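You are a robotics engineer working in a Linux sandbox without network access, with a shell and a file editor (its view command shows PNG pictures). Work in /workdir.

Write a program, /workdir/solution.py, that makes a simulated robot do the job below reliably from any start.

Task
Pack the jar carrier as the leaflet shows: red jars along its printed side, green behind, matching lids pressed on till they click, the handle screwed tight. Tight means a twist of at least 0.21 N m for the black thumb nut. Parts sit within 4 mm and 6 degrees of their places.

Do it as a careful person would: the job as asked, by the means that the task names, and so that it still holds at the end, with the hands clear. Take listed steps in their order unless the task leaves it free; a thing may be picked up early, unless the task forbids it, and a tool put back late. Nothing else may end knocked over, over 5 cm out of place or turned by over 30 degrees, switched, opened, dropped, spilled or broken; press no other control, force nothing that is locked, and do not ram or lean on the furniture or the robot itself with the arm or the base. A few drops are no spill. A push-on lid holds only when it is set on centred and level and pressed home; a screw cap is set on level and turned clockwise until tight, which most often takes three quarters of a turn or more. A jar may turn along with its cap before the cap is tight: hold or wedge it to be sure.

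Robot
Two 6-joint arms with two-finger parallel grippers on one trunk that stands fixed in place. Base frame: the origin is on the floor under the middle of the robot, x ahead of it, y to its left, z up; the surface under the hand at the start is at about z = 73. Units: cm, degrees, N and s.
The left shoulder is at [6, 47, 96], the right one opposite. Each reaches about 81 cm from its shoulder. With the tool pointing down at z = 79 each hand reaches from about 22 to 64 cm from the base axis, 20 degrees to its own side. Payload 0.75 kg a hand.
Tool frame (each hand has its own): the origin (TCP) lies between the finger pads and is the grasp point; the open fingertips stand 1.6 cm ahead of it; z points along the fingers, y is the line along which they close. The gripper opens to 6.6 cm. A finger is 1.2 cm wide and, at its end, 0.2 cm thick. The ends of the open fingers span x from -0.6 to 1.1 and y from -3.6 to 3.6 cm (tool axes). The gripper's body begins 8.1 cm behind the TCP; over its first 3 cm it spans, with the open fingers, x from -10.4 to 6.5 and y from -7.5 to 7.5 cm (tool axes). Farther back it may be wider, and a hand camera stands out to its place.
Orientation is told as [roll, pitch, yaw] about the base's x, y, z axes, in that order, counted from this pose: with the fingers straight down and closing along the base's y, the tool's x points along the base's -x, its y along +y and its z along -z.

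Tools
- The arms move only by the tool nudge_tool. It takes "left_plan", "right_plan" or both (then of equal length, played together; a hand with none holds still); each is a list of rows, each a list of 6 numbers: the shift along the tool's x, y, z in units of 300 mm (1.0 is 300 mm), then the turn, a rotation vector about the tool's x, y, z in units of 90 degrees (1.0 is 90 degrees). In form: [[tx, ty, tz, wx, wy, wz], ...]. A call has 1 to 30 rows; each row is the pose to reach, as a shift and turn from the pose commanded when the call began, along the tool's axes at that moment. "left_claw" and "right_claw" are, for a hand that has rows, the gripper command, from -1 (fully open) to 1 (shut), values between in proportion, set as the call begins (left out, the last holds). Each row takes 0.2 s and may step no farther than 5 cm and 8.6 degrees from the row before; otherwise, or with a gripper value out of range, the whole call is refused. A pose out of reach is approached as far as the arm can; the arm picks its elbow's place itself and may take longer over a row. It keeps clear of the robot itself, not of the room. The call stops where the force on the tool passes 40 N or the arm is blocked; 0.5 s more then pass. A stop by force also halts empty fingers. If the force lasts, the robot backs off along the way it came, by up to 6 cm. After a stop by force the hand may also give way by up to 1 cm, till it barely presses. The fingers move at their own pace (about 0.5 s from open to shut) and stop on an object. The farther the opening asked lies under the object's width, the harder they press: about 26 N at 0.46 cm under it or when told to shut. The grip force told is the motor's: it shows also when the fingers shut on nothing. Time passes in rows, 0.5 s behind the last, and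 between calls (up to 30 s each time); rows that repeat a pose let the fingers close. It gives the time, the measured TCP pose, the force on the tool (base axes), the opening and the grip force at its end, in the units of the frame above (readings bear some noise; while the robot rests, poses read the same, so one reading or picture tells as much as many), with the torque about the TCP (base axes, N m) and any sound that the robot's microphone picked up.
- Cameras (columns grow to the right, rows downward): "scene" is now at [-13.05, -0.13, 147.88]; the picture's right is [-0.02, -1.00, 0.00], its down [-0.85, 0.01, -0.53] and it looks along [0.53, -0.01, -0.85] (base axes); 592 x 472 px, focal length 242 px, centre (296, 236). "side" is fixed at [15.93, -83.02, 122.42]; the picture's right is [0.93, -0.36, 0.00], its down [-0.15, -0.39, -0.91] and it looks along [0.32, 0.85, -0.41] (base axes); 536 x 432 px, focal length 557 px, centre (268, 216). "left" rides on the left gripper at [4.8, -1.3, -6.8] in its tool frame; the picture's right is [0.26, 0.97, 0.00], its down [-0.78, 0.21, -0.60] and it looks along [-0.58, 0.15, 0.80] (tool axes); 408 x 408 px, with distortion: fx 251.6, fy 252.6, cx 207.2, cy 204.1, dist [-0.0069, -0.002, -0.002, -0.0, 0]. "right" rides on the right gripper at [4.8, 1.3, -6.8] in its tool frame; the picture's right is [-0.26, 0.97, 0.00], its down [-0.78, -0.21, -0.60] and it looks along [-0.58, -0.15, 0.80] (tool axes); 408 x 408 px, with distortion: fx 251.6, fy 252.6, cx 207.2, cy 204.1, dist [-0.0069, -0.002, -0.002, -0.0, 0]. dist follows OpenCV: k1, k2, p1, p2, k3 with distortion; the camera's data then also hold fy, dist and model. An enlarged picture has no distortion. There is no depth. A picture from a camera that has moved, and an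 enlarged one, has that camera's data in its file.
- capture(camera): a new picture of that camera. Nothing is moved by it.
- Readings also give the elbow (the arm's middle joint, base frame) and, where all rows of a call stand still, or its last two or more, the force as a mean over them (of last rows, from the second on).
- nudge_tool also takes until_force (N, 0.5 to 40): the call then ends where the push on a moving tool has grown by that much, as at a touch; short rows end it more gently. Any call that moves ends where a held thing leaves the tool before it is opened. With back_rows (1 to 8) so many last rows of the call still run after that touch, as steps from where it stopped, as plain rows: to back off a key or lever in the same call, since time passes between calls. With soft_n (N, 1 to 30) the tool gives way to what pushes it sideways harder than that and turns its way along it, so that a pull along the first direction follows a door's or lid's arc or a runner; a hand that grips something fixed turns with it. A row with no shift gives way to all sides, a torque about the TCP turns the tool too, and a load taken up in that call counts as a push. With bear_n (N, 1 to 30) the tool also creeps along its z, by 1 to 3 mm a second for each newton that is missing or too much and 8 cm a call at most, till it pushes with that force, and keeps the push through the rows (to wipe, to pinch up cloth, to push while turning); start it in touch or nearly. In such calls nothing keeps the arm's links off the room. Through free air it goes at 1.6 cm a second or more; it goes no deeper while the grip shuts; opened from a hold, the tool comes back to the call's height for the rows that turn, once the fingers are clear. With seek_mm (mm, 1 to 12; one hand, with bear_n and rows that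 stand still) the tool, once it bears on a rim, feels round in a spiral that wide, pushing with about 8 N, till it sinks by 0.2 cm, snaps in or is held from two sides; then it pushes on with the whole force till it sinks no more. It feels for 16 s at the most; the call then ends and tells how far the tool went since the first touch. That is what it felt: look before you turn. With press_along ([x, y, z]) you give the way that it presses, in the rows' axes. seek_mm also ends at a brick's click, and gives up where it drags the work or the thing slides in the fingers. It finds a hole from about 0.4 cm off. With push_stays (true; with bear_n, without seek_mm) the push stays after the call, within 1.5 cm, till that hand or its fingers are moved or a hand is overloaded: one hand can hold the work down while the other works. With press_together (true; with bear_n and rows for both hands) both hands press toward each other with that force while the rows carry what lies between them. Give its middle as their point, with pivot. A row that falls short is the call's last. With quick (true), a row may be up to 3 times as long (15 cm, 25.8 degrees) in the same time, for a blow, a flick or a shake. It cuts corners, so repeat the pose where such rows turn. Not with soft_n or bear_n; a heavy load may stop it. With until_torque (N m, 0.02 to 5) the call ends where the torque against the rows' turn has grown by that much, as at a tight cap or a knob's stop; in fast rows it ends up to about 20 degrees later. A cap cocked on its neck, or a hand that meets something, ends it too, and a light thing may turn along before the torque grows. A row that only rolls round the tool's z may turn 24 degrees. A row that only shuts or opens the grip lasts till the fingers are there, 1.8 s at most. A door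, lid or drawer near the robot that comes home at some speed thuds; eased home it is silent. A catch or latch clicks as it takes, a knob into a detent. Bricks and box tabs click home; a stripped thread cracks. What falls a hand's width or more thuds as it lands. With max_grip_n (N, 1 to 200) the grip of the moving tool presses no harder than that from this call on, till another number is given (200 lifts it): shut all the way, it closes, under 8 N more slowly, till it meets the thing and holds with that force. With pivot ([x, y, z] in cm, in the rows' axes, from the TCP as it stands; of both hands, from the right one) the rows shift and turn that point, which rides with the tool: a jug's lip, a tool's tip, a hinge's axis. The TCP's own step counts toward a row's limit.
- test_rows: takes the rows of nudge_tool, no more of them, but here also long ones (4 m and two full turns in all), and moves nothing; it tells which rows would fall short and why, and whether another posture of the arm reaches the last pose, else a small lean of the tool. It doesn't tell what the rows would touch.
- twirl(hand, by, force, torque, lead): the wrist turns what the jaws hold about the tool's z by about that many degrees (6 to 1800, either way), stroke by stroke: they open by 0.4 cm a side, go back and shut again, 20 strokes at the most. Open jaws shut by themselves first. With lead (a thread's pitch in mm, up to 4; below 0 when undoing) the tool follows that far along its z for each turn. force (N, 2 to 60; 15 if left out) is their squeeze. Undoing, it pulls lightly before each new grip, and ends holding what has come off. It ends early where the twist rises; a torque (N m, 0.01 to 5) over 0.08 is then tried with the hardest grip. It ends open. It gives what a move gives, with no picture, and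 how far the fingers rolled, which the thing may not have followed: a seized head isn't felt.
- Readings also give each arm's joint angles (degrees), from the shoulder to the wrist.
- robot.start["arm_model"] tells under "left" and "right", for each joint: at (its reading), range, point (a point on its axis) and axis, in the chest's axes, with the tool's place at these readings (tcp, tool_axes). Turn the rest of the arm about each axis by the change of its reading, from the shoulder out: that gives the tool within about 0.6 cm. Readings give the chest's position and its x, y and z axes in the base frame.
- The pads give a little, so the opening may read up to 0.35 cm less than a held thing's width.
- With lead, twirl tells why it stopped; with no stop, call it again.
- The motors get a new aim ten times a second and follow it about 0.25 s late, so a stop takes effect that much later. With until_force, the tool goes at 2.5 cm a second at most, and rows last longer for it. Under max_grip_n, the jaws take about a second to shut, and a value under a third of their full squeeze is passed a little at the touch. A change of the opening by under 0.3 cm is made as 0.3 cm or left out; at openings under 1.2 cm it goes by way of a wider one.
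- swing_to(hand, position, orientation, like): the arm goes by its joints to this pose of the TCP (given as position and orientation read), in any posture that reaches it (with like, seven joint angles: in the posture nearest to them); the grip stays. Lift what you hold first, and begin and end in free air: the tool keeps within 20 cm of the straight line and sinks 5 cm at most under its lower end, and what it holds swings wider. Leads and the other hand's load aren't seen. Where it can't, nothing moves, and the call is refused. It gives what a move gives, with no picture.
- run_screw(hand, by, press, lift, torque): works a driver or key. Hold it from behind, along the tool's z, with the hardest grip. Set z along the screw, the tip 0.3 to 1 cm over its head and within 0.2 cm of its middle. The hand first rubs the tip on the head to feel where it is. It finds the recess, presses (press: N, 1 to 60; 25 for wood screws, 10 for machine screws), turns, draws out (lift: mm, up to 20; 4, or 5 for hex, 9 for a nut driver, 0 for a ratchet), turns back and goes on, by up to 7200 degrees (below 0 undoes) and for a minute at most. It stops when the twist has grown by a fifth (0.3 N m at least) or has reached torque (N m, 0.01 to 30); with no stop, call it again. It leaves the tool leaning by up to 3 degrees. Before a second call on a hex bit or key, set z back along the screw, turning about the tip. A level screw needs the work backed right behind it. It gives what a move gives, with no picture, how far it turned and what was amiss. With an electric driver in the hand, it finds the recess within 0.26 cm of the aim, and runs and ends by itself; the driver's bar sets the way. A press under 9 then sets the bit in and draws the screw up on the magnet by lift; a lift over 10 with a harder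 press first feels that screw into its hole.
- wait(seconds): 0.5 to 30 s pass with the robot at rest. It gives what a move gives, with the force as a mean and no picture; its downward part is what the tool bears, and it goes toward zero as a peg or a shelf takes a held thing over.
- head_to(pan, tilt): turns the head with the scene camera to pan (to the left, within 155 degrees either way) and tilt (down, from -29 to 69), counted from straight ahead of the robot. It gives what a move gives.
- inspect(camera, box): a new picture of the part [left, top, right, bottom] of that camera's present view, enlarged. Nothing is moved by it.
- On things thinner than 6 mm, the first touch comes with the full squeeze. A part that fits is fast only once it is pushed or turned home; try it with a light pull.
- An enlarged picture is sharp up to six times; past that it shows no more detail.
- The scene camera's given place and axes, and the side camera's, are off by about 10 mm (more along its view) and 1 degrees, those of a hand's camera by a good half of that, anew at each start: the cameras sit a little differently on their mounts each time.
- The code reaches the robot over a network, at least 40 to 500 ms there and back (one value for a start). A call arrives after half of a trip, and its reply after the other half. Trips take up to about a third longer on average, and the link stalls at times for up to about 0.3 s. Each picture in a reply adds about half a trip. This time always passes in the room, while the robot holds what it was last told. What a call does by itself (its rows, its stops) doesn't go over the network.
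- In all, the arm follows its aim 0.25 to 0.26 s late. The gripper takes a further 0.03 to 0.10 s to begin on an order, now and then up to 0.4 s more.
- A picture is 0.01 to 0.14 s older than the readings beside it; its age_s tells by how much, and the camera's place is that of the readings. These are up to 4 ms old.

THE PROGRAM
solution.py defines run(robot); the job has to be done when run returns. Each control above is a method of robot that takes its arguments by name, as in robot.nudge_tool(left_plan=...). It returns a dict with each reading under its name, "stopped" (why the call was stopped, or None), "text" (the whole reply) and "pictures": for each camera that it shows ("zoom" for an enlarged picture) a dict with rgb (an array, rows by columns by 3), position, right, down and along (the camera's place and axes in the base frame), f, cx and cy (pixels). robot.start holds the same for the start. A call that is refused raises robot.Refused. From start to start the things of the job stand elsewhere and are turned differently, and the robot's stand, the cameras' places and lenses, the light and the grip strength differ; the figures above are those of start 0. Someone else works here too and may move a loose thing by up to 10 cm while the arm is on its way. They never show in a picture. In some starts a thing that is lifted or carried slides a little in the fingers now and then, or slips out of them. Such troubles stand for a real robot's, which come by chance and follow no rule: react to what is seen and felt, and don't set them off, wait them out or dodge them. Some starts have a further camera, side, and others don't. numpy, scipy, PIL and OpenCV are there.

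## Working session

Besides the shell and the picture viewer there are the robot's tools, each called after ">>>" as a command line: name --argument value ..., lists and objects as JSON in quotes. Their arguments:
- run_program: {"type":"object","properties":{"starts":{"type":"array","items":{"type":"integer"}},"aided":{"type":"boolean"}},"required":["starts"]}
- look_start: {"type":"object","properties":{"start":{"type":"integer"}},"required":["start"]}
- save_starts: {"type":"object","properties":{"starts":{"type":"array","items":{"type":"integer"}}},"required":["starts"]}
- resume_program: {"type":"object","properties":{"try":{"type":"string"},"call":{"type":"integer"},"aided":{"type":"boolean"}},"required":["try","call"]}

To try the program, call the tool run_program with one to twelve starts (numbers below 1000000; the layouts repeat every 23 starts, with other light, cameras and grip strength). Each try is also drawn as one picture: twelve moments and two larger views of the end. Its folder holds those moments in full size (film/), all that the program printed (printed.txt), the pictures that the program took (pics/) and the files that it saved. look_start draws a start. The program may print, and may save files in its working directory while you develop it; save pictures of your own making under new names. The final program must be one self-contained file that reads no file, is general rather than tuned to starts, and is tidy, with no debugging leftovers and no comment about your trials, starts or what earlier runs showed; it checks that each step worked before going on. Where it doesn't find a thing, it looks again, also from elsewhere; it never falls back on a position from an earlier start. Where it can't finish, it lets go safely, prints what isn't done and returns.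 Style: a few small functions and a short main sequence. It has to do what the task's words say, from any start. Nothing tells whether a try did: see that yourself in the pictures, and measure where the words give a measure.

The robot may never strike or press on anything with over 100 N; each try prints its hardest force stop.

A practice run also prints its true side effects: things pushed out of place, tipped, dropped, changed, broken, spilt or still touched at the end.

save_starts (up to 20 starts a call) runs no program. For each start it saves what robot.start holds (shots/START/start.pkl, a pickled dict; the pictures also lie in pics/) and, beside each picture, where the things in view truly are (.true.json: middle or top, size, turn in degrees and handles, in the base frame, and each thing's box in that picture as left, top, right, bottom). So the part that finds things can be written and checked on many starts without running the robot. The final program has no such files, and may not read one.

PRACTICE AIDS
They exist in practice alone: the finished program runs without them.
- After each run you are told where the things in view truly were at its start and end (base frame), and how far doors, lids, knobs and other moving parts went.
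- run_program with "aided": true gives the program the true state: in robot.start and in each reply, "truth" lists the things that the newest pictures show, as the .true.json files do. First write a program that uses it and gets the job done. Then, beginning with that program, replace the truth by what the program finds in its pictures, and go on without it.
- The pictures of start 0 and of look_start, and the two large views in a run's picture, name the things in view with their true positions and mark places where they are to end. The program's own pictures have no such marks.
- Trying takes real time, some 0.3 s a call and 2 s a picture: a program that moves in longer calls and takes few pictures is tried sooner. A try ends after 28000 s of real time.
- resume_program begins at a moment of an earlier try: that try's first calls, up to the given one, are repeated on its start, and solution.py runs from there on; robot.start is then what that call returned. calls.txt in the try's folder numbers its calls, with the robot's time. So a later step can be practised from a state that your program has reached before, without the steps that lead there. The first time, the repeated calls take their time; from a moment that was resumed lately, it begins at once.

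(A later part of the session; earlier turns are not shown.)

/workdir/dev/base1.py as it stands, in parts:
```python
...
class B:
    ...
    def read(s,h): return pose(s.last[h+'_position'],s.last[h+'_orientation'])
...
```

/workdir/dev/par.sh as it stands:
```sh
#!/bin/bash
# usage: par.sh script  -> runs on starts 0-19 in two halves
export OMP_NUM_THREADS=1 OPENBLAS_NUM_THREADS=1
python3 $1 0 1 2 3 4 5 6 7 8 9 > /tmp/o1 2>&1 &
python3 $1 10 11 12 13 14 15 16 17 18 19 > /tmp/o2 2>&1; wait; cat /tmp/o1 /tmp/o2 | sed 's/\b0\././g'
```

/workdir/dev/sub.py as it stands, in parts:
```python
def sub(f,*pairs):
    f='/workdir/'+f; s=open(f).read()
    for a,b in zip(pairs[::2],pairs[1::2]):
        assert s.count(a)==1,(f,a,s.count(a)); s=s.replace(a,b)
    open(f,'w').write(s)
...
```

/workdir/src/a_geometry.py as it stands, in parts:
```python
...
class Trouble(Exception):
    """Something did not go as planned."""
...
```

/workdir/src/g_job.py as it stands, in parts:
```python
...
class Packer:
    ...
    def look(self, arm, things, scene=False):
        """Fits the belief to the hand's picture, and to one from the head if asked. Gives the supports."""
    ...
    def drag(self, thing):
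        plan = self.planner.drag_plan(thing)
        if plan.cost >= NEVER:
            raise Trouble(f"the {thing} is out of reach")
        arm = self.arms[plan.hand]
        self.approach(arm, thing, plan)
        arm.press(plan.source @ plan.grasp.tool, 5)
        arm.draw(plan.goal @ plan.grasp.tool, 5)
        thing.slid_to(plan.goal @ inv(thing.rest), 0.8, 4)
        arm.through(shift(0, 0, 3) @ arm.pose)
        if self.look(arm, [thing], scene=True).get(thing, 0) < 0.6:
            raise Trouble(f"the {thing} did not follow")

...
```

```bash
cd /workdir; cut -c1-230 runs/029_start24/log.txt | head -70
```

```text
 604    0.0 CLEAR_HANDS
 605    0.0   look#1 scene mean 0.84 n16 red jar 0.75 d[-0. -0.  0.]; red jar 0.76 d[-0. -0.  0.]; green jar 0.94 d[0.   0.01 0.  ] 
 605    0.0 INSPECT [2] [0.08 0.09 0.89 0.36 0.34 0.22 0.42 0.22 0.17 0.37 0.31 0.17 0.42 0.24 0.21  inf  inf  inf]
 605    0.0 STEP 2  short divider
 605    0.0 STRAIGHTEN short divider
 605    0.0 PICK red lid right at [37.88 -0.42] cost 2.4 lean 0 tcp [0.15 0.   1.85]
 606 1187.9  move r [10, 3] to [37.99 -0.31 84.68] lean 0 err [-0.19 -0.08 -0.37] 0.3 dq [ 0.1  -0.14  1.    0.06 -0.7   0.36] F [1.2, 0.5, 1.1] w 6.57
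 607 1187.9   look#2 scene mean 0.86 n12 red lid 0.98 d[-0.01 -0.02  0.  ] 
 608 1187.9   look#3 right mean 0.81 n13  
 609 1192.2  move r [1, 2] to [37.98 -0.33 83.08] lean 0 err [ 0.05  0.09 -0.28] 0.4 dq [-0.01  0.83 -1.07  0.03  0.56  0.19] F [-1.3, -1.1, 1.1] w 6.57
 610 1192.2   look#4 right mean 0.86 n10 red lid 0.76 d[-0.02 -0.03  0.  ] 
 611 1195.1  move r [1, 2] to [37.96 -0.34 81.54] lean 0 err [-0.06 -0.08 -0.04] 0.4 dq [-0.04  0.03  0.02  0.14  0.25  0.13] F [-0.5, -0.5, 0.8] w 6.57
 612 1196.8  grip r (0,) w 5.09 f 31.1 F [-1.0, -1.2, 4.0]
 612 1196.8 CENTRE [-3.3  -0.55  6.55]
 613 1196.8   look#5 right mean 0.78 n9 red lid 0.82 d[0.03 0.05 0.14] tilt 3.3 
 614 1201.6  move r [8, 2] to [37.78 -1.03 81.27] lean 3 err [0.   0.38 0.26] 0.7 dq [ 0.19 -0.   -0.49  0.08 -0.19  0.18] F [-0.5, 0.0, 5.7] w 5.09
 615 1201.6   look#6 right mean 0.80 n9 red lid 0.92 d[ 0.01 -0.   -0.07] tilt 0.6 
 616 1204.9  move r [3, 2] to [37.77 -1.3  81.35] lean 3 err [-0.03  0.04  0.17] 0.2 dq [ 0.03 -0.13 -0.1   0.06  0.2  -0.19] F [-2.8, -3.0, 2.8] w 5.09
 617 1204.9   look#7 right mean 0.77 n10 red lid 0.86 d[ 0.01  0.01 -0.02] tilt 0.2 LOW short divider:0.26
 618 1208.0  move r [2, 2] to [37.79 -1.15 81.37] lean 2 err [0.21 0.15 0.11] 0.4 dq [-0.11  0.18 -0.57  0.06  0.01 -0.14] F [-0.1, -1.3, 4.9] w 5.09
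 619 1208.0   look#8 right mean 0.79 n9 red lid 0.94 d[ 0.   -0.01 -0.01] tilt 0.3 LOW short divider:0.37
 620 1211.0  move r [2, 2] to [37.62 -1.19 81.37] lean 3 err [ 0.19 -0.02  0.13] 0.4 dq [-0.15  0.01 -0.26 -0.08  0.12  0.27] F [0.4, -2.6, 3.3] w 5.09
 620 1211.0 CENTRE [-3.3   0.    6.55]
 621 1211.0   look#9 right mean 0.80 n10 red lid 0.96 d[-0.   -0.   -0.01] tilt 0.5 LOW short divider:0.41
 622 1214.6  move r [5, 2] to [37.73 -0.5  81.38] lean 3 err [ 0.09 -0.04  0.11] 0.4 dq [-0.1  -0.06 -0.11 -0.    0.14  0.29] F [-1.4, -1.4, 4.6] w 5.09
 623 1214.6   look#10 right mean 0.75 n9 red lid 0.90 d[-0. -0.  0.] tilt 0.3 LOW short divider:0.36
 624 1217.7  move r [2, 2] to [37.66 -0.47 81.38] lean 3 err [0.16 0.05 0.11] 0.3 dq [-0.16  0.04 -0.28  0.15 -0.   -0.23] F [1.7, 2.1, 6.3] w 5.09
 625 1217.7   look#11 right mean 0.77 n9 red lid 0.96 d[ 0.01  0.   -0.01] tilt 0.2 LOW short divider:0.36
 625 1217.7 RELEASE red jar
 626 1221.2  grip r (6.09,) w 6.08 f 0.0 F [1.2, 1.7, 0.4]
 627 1223.0  move r [4] to [37.84 -0.36 84.16] lean 4 err [-0.1  -0.03 -0.35] 0.4 dq [ 0.03  0.37 -0.03  0.11  0.05  0.02] F [0.5, 0.8, -2.2] w 6.08
 628 1223.0   look#12 scene mean 0.89 n12 red lid 0.97 d[0.02 0.01 0.01]; short divider -1.00 d[-0.01 -0.02  0.  ]; short divider 0.97 d[-0.05 -0.1   0.  ] 
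 629 1223.0   look#13 right mean 0.84 n13 short divider -1.00 d[-0.01 -0.02  0.02] 
 629 1223.0    TRUE carrier [41.2, 0.1, 80.5] 4.0 believed [41.1  -0.23] 3.5
 629 1223.0    TRUE long divider [-0.01 -0.1   2.6 ] yaw 0.0 tilt 0 [73.8, 77.4]
 629 1223.0    TRUE short divider [0.02 3.21 2.6 ] yaw -90.0 tilt 2 [73.8, 77.4]
 629 1223.0    TRUE short divider [-0.04 -3.51  2.6 ] yaw -87.0 tilt 0 [73.8, 77.4]
 629 1223.0    TRUE smooth paste jar [-3.21  0.02  4.2 ] yaw -11.0 tilt 0 [73.8, 80.6]
 629 1223.0    TRUE smooth paste jar [-3.38 -6.78  4.2 ] yaw -20.0 tilt 0 [73.8, 80.6]
 629 1223.0    TRUE smooth paste jar [-3.14  6.64  4.2 ] yaw -24.0 tilt 0 [73.8, 80.6]
 629 1223.0    TRUE crunchy paste jar [ 3.25 -6.54  4.2 ] yaw 237.0 tilt 0 [73.8, 80.6]
 629 1223.0    TRUE crunchy paste jar [ 3.41 -0.04  4.2 ] yaw -52.0 tilt 0 [73.8, 80.6]
 629 1223.0    TRUE crunchy paste jar [3.37 6.58 4.2 ] yaw 64.0 tilt 0 [73.8, 80.6]
 629 1223.0    TRUE red jar lid [-3.14  6.64  7.3 ] yaw -54.0 tilt 0 [79.5, 81.0]
 629 1223.0    TRUE red jar lid [-3.38 -6.78  7.3 ] yaw -88.0 tilt 0 [79.5, 81.0]
 629 1223.0    TRUE red jar lid [-3.21  0.02  7.3 ] yaw 31.0 tilt 0 [79.5, 81.0]
 629 1223.0    TRUE green jar lid [ 3.25 -6.54  7.3 ] yaw 54.0 tilt 0 [79.5, 81.0]
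 629 1223.0    TRUE green jar lid [ 3.41 -0.04  7.3 ] yaw 50.0 tilt 0 [79.5, 81.0]
 629 1223.0    FAULTS [0.07 0.09 0.56]
 629 1223.0    TRUE carrier [41.2, 0.1, 80.5] 4.0 believed [41.1  -0.23] 3.5
 629 1223.0    TRUE long divider [-0.01 -0.1   2.6 ] yaw 0.0 tilt 0 [73.8, 77.4]
 629 1223.0    TRUE short divider [0.02 3.21 2.6 ] yaw -90.0 tilt 2 [73.8, 77.4]
 629 1223.0    TRUE short divider [-0.04 -3.51  2.6 ] yaw -87.0 tilt 0 [73.8, 77.4]
 629 1223.0    TRUE smooth paste jar [-3.21  0.02  4.2 ] yaw -11.0 tilt 0 [73.8, 80.6]
 629 1223.0    TRUE smooth paste jar [-3.38 -6.78  4.2 ] yaw -20.0 tilt 0 [73.8, 80.6]
 629 1223.0    TRUE smooth paste jar [-3.14  6.64  4.2 ] yaw -24.0 tilt 0 [73.8, 80.6]
 629 1223.0    TRUE crunchy paste jar [ 3.25 -6.54  4.2 ] yaw 237.0 tilt 0 [73.8, 80.6]
 629 1223.0    TRUE crunchy paste jar [ 3.41 -0.04  4.2 ] yaw -52.0 tilt 0 [73.8, 80.6]
 629 1223.0    TRUE crunchy paste jar [3.37 6.58 4.2 ] yaw 64.0 tilt 0 [73.8, 80.6]
 629 1223.0    TRUE red jar lid [-3.14  6.64  7.3 ] yaw -54.0 tilt 0 [79.5, 81.0]
 629 1223.0    TRUE red jar lid [-3.38 -6.78  7.3 ] yaw -88.0 tilt 0 [79.5, 81.0]
 629 1223.0    TRUE red jar lid [-3.21  0.02  7.3 ] yaw 31.0 tilt 0 [79.5, 81.0]
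 629 1223.0    TRUE green jar lid [ 3.25 -6.54  7.3 ] yaw 54.0 tilt 0 [79.5, 81.0]
 629 1223.0    TRUE green jar lid [ 3.41 -0.04  7.3 ] yaw 50.0 tilt 0 [79.5, 81.0]
 629 1223.0 CLEAR_HANDS
 630 1229.3  move r [3, 10] to [ 30. -38. 100.] lean 40 err [-0.07  0.15  0.39] 1.3 dq [ 0.65 -1.11 -0.01 -0.31 -0.44  0.34] F [2.1, 1.1, 0.4] w 6.08
 631 1229.3   look#14 scene mean 0.82 n16 red jar 0.76 d[0.   0.02 0.  ]; red jar 0.79 d[-0.01 -0.01  0.  ]; green jar 0.79 d[0.02 0.02 0.  ] 
 631 1229.3 INSPECT [] [0.08 0.1  0.57 0.38 0.33 0.17 0.47 0.35 0.17 0.39 0.3  0.15 0.48 0.33 0.21  inf  inf  inf]
 631 1229.3    TRUE carrier [41.2, 0.1, 80.5] 4.0 believed [41.1  -0.23] 3.5
 631 1229.3    TRUE long divider [-0.01 -0.1   2.6 ] yaw 0.0 tilt 0 [73.8, 77.4]
```

```bash
cd /workdir; grep -n "handle\|DRAG\|PRINT\|STAND" runs/028_start23/log.txt | cut -c1-200 | head -50
```

```text
1: 533 1123.2 STEP 15  handle
2: 533 1123.2 PRINT Looking again: no loose handle is to be seen
8: 536 1123.2 STAND_UP handle
9: 536 1123.2 DRAG handle
11: 538 1138.1   look#3 scene mean 0.94 n2 handle 0.90 d[ 0.03  0.02 -0.  ] 
14: 541 1140.5   look#5 left mean 0.90 n1 handle 0.90 d[-0.09  0.   -0.02] 
18: 546 1148.2   look#6 scene mean 0.75 n2 handle 0.69 d[0.56 1.43 0.  ] 
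19: 547 1148.2   look#7 left mean 0.74 n1 handle 0.74 d[-2.79 -0.05 -0.62] 
20: 547 1148.2 PICK handle left at [53.38 32.83] cost 6.4 lean 15 tcp [-0.   -1.11  1.96]
22: 549 1152.6   look#8 scene mean 0.63 n1 handle 0.63 d[-0.14 -0.08  0.01] 
23: 550 1152.6   look#9 left mean 0.60 n1 handle 0.60 d[-0.03 -0.25  0.16] 
25: 552 1156.4   look#10 left mean 0.78 n1 handle 0.78 d[ 0.16 -0.13  1.19] 
27: 554 1160.5   look#11 left mean 0.84 n1 handle 0.84 d[0.44 0.2  0.22] 
29: 556 1164.5   look#12 left mean 0.80 n1 handle 0.80 d[ 0.13  0.18 -0.49] 
31: 558 1167.5   look#13 left mean 0.66 n1 handle 0.66 d[0.02 0.15 0.05] 
34: 560 1172.6 PRINT Looking again: the fingers did not close on the handle
40: 566 1180.7   look#14 scene mean 0.89 n20 red jar 0.94 d[-0. -0.  0.]; green jar 0.90 d[-0. -0.  0.]; red jar 0.88 d[-0.  0.  0.] LOW handle:0.48
43: 566 1180.7 STAND_UP handle
44: 566 1180.7 DRAG handle
46: 568 1195.5   look#16 scene mean 0.96 n2 handle 0.98 d[ 0.04  0.02 -0.  ] 
49: 571 1198.1   look#18 left mean 0.90 n1 handle 0.90 d[ 0.06 -0.   -0.  ] 
51: 573 1200.4   look#19 left mean 0.89 n1 handle 0.89 d[-0.08  0.   -0.01] 
55: 578 1208.2   look#20 scene mean 0.87 n2 handle 0.97 d[ 0.07  0.6  -0.01] 
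57: 579 1208.2 PICK handle left at [55.01 31.22] cost 6.1 lean 15 tcp [-0.   -1.11  1.96]
59: 581 1211.4   look#22 scene mean 0.98 n1 handle 0.98 d[-0. -0. -0.] 
62: 584 1214.6   look#24 left mean 0.71 n1 handle 0.71 d[0.14 0.05 0.01] 
64: 586 1217.1   look#25 left mean 0.77 n1 handle 0.77 d[ 0.45  0.14 -0.22] 
66: 588 1220.0   look#26 left mean 0.80 n1 handle 0.80 d[ 0.08  0.02 -0.  ] 
68: 590 1222.4   look#27 left mean 0.89 n1 handle 0.89 d[ 0.18  0.07 -0.12] 
73: 594 1232.9   look#28 scene mean 0.90 n17 handle 0.94 d[0.07 0.95 0.43] tilt 0.1; carrier 0.91 d[-0.  0.  0.] 
76: 597 1236.0   look#30 scene mean 0.89 n17 handle 0.92 d[-0.   -0.02 -0.  ] tilt 0.3; carrier 0.92 d[ 0.01 -0.    0.  ] 
80: 600 1239.0   look#32 scene mean 0.89 n17 handle 0.94 d[0.   0.02 0.02] tilt 0.3; carrier 0.92 d[-0. -0.  0.] 
83: 603 1241.6   look#34 scene mean 0.90 n17 handle 0.97 d[ 0.    0.03 -0.02] tilt 0.2; carrier 0.92 d[-0.  0.  0.] 
86: 606 1244.3   look#36 scene mean 0.91 n17 handle 0.97 d[ 0.01 -0.01  0.01] tilt 0.6; carrier 0.93 d[ 0. -0.  0.] 
90: 610 1248.3   look#38 scene mean 0.89 n17 handle 0.90 d[ 0.01  0.02 -0.  ] tilt 0.7; carrier 0.93 d[0.   0.01 0.  ] 
95: 614 1256.9   look#40 scene mean 0.90 n17 handle 0.95 d[ 0.01  0.01 -0.01] tilt 1.7; carrier 0.94 d[-0.01  0.01  0.  ] 
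105: 621 1265.0   look#42 scene mean 0.90 n17 handle 0.95 d[-0.11  0.02 -0.02] 
110: 622 1265.0 PRINT SystemError: STOP
111: 622 1265.0 PRINT calls 622 sim 1265.0 real 223
```

```bash
cd /workdir; grep -h "look#" runs/025_start*/log.txt | grep -o "scene mean [0-9.]* n[0-9]* handle [0-9.]*" | awk '{print $6}' | sort -n | awk '{a[NR]=$1} END {print NR, a[1], a[int(NR*0.05)+1], a[int(NR*0.25)], a[int(NR/2)], a[NR]}'; grep -h -A4 "PICK handle" runs/025_start*/log.txt runs/021_start*/log.txt| grep "scene" | cut -c1-120
```

```text
87 0.35 0.40 0.90 0.94 1.00
 533  906.8   look#237 scene mean 0.95 n1 handle 0.95 d[ 0.01  0.   -0.  ] 
 606 1187.6   look#281 scene mean 0.90 n2 handle 0.94 d[ 0.01 -0.01 -0.  ] 
 492 1079.8   look#224 scene mean 0.48 n2 handle 0.92 d[0.01 0.01 0.  ] LOW nut:0.04
 477  788.3   look#212 scene mean 0.93 n2 handle 0.95 d[ 0.02 -0.01 -0.  ] 
 570  940.3   look#256 scene mean 0.91 n2 handle 0.95 d[-0.  0. -0.] 
 450  722.4   look#205 scene mean 0.92 n2 handle 0.97 d[ 0.01 -0.01 -0.  ] 
 435  702.2   look#200 scene mean 0.93 n1 handle 0.93 d[-0.   -0.02 -0.  ] 
 474  812.1   look#212 scene mean 0.93 n2 handle 0.94 d[ 0.01 -0.   -0.  ] 
 433  902.9   look#195 scene mean 0.95 n1 handle 0.95 d[ 0.   -0.01 -0.  ] 
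 600 1181.1   look#277 scene mean 0.92 n6 handle 0.84 d[ 0.03 -0.   -0.  ] 
 499  924.1   look#223 scene mean 0.96 n1 handle 0.96 d[ 0. -0. -0.] 
 527  896.5   look#242 scene mean 0.93 n2 handle 0.91 d[ 0.02  0.01 -0.  ] 
 479  866.2   look#216 scene mean 0.96 n2 handle 0.94 d[ 0.01 -0.01 -0.  ] 
 530  856.8   look#243 scene mean 0.92 n2 handle 0.92 d[ 0.02 -0.01 -0.  ] 
 547  986.8   look#252 scene mean 0.91 n2 handle 0.94 d[ 0.02 -0.01 -0.  ] 
 480  775.5   look#221 scene mean 0.93 n2 handle 0.96 d[ 0.01 -0.01 -0.  ] 
 501  834.8   look#223 scene mean 0.98 n1 handle 0.98 d[ 0.03 -0.01 -0.  ] 
 518  860.1   look#229 scene mean 0.93 n1 handle 0.93 d[ 0.02 -0.01 -0.  ] 
 437  734.9   look#202 scene mean 0.87 n2 handle 0.93 d[ 0.02 -0.01 -0.  ] 
 477  779.6   look#218 scene mean 0.95 n2 handle 0.96 d[ 0.   -0.01 -0.  ] 
```

```bash
cd /workdir; export OMP_NUM_THREADS=1 OPENBLAS_NUM_THREADS=1; cp -r src /tmp/src_029; python3 - <<'E'
exec(open('dev/sub.py').read())
sub('src/g_job.py','''        if self.look(arm, [thing], scene=True).get(thing, 0) < 0.6:
            raise Trouble(f"the {thing} did not follow")''','''        if self.look(arm, [thing], scene=True).get(thing, 0) < 0.8:
            thing.lost = True
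            raise Trouble(f"the {thing} did not follow")''')
E
grep -h -A14 "DRAG .*lid" runs/02[015]_start*/log.txt | grep "look#" | cut -c1-110 | tail -20; dev/build.sh - 0 99; python3 dev/smoke.py 9 2>&1 | tail -5; timeout 540 dev/par.sh dev/t_plan.py | cut -c1-420
```

```text
2378 solution.py
The carrier is packed.
calls 488 sim 482.0 real 56
0 [nut>60,-32 r0.2/0] [nut>34,27 l0.4/0] [lid>37,-18 r1.6/0] <C 54,-1,-0>41,-1,-0 r3.1/0> r4 r5 r5 l4 l3 l4 l3 l3 l4 r1 r3 r7 r2 r1 r2 l6 l1 r1 23 s
1 [nut>35,21 l0.4/8] [nut>59,-25 r0.2/0] [lid>55,-18 r0.7/0] <C 57,3,-1>41,-1,-1 l3.3/8> r4 r5 r5 l4 l3 [jar>42,26 l9.7/38] l4 l3 l3 l5 r5 r4 r5 r2 r1 r2 l6 l1 r1 25 s
2 [nut>35,28 l0.5/0] [nut>56,-22 r0.3/0] [jar>43,26 l0.1/0] <C 55,0,-6>41,-1,-2 r3.3/8> r4 r5 r5 l4 l3 l4 l3 l3 l5 r2 r2 r3 r2 r1 r2 l6 l1 r1 22 s
3 [nut>36,18 l0.5/0] [nut>36,-16 r0.0/0] [jar>52,16 l0.4/0] [jar>39,14 l0.0/0] [jar>60,20 l0.5/8] <C 57,-6,-3>42,-1,-3 r2.9/0> r4 r5 r5 l4 l3 [jar>48,20 l10.4/38] l4 l3 l3 l4 r2 r4 r9 r2 r1 r2 l6 l1 [nut>49,-22 r1.9/15] r1 32 s
4 [nut>48,-24 r0.0/0] [jar>39,26 l0.0/0] <C 49,-0,6>41,-1,6 r2.6/0> r4 r5 r5 l4 l3 [jar>51,17 l7.6/33] l4 l3 l3 l6 r2 r4 r6 r2 r1 r3 l6 l1 r1 24 s
5 [nut>56,-22 r2.4/15] [nut>40,35 l0.4/0] [lid>59,-12 r2.6/21] <C 59,8,-1>46,4,-1 l3.1/0> r7 <C 46,4,-1>46,3,-1 l2.2/0> r10 r4 l4 l3 [jar>48,36 l10.2/38] l4 l3 l3 l3 [lid>64,-24 r6.6/27] r4 r9 [drag [ 73. -27.]>[ 68. -27.] r12.3/33] r7 r2 r3 r4 l6 l1 r1 32 s
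6 [nut>37,-18 r0.0/0] [nut>34,29 l0.6/0] [jar>43,18 l0.1/0] <C 53,-1,-7>42,-1,-7 r2.9/0> r4 r6 r5 l4 l3 l4 l3 l3 l3 r3 r5 r7 r2 r1 r3 l6 l1 r5 23 s
7 [nut>36,-36 r0.1/0] [nut>34,27 l1.4/0] <C 57,-3,1>41,-1,1 r3.3/8> r4 r5 r5 l4 l3 l4 l3 l3 l4 r2 r3 r4 r2 r1 r3 l6 l1 r1 21 s
8 [nut>35,24 l2.2/0] [nut>36,-19 r0.3/0] [jar>42,15 l0.0/0] <C 53,-5,-2>41,-1,-2 r2.5/0> r4 r5 r5 l4 l3 [jar>36,17 l9.8/43] l4 l3 l3 l5 r3 r3 r4 r2 r1 r2 l6 l1 r1 26 s
9 [nut>48,-24 r0.0/0] <C 52,5,0>41,3,0 l2.3/0> r5 r6 r4 l3 l2 l5 l3 l3 l4 r3 r3 r5 r2 r2 r5 l5 l1 r1 19 s
10 [jar>42,17 l0.0/0] <C 54,-2,-2>41,-1,-2 r3.0/0> r4 r5 r5 l4 l3 l4 l3 l3 l4 r2 r3 r4 r2 r1 r3 l6 l3 [nut>54,-19 r4.6/33] r1 22 s
11 [jar>36,36 l0.0/0] [lid>57,-19 r1.7/8] <C 57,9,-2>41,8,-2 l2.6/0> r7 l9 r5 <C 41,8,-2>41,4,-2 l2.4/0> l3 l3 l8 l2 l3 l4 [lid>49,-20 r4.6/27] r2 r4 r4 r2 r2 r4 l5 l1 r1 29 s
12 [nut>58,-23 r0.6/8] [nut>33,19 l0.3/0] <C 52,4,3>41,0,3 l2.5/0> r4 r5 r4 l4 l3 l3 l3 l3 l4 r7 r5 r11 r2 r1 r2 l6 l1 r1 22 s
13 [jar>44,34 l0.0/0] <C 52,11,-0>41,8,-0 l2.3/0> r7 <C 41,8,-0>41,4,4 l2.2/0> r6 r5 l4 l3 l9 l3 l3 l5 r4 r8 [drag [ 71. -22.]>[ 67. -20.] r3.0/27] r5 r2 r2 r3 l6 l1 <C 41,4,4>41,7,4 r8.5/0> [nut>35,-9 l14.4/43] r2 49 s
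14 [nut>34,16 l2.0/15] [nut>34,-31 r0.0/0] <C 58,-1,-5>41,-1,-5 r3.5/21> r4 r5 r5 l4 l3 l4 l3 l3 l5 r3 r3 r8 r2 r1 r3 l6 l1 r1 22 s
15 [nut>35,19 l0.1/0] [nut>34,8 l0.1/0] [jar>34,35 l0.0/0] [jar>36,2 l0.7/8] <C 56,8,1>45,18,1 l2.9/0> l6 l4 l4 l3 l3 l4 l2 l3 l5 [lid>36,1 r4.1/27] l2 [lid>36,1 r2.3/21] l1 [lid>36,1 r3.2/15] l2 r7 [lid>36,1 r1.3/0] l1 [lid>36,1 r2.2/0] l2 l5 l4 l6 37 s
16 [nut>35,27 l0.3/0] [nut>36,-34 r0.1/0] <C 51,-1,9>42,-1,9 r2.8/8> r4 r5 r4 l4 l3 l4 l3 l3 l5 r3 r2 r6 r2 r1 r2 l6 l1 r1 21 s
17 [nut>36,-19 r0.0/0] [nut>36,16 l0.6/0] <C 53,-2,4>41,-1,4 r2.9/0> r4 r5 r5 l4 l3 [jar>42,23 l10.0/43] l4 l3 l3 l4 r5 r3 r10 r2 r1 r3 l6 l4 r1 25 s
18 [nut>35,14 l0.4/8] [nut>40,-17 r0.1/0] <C 57,0,4>42,-1,4 l3.5/21> r4 r5 r4 l4 l3 [jar>44,24 l4.5/15] l4 l3 l3 l4 r3 r3 r4 r2 r1 r2 l6 l4 [nut>55,-20 r3.4/21] r1 26 s
19 [nut>34,19 l0.4/8] [nut>48,-22 r0.0/0] [jar>36,27 l0.0/0] <C 53,-1,4>40,-1,4 r2.9/0> r4 r5 r5 l4 l3 l4 l3 l3 l4 r4 r3 r6 r2 r1 r3 l6 l1 r1 23 s
```

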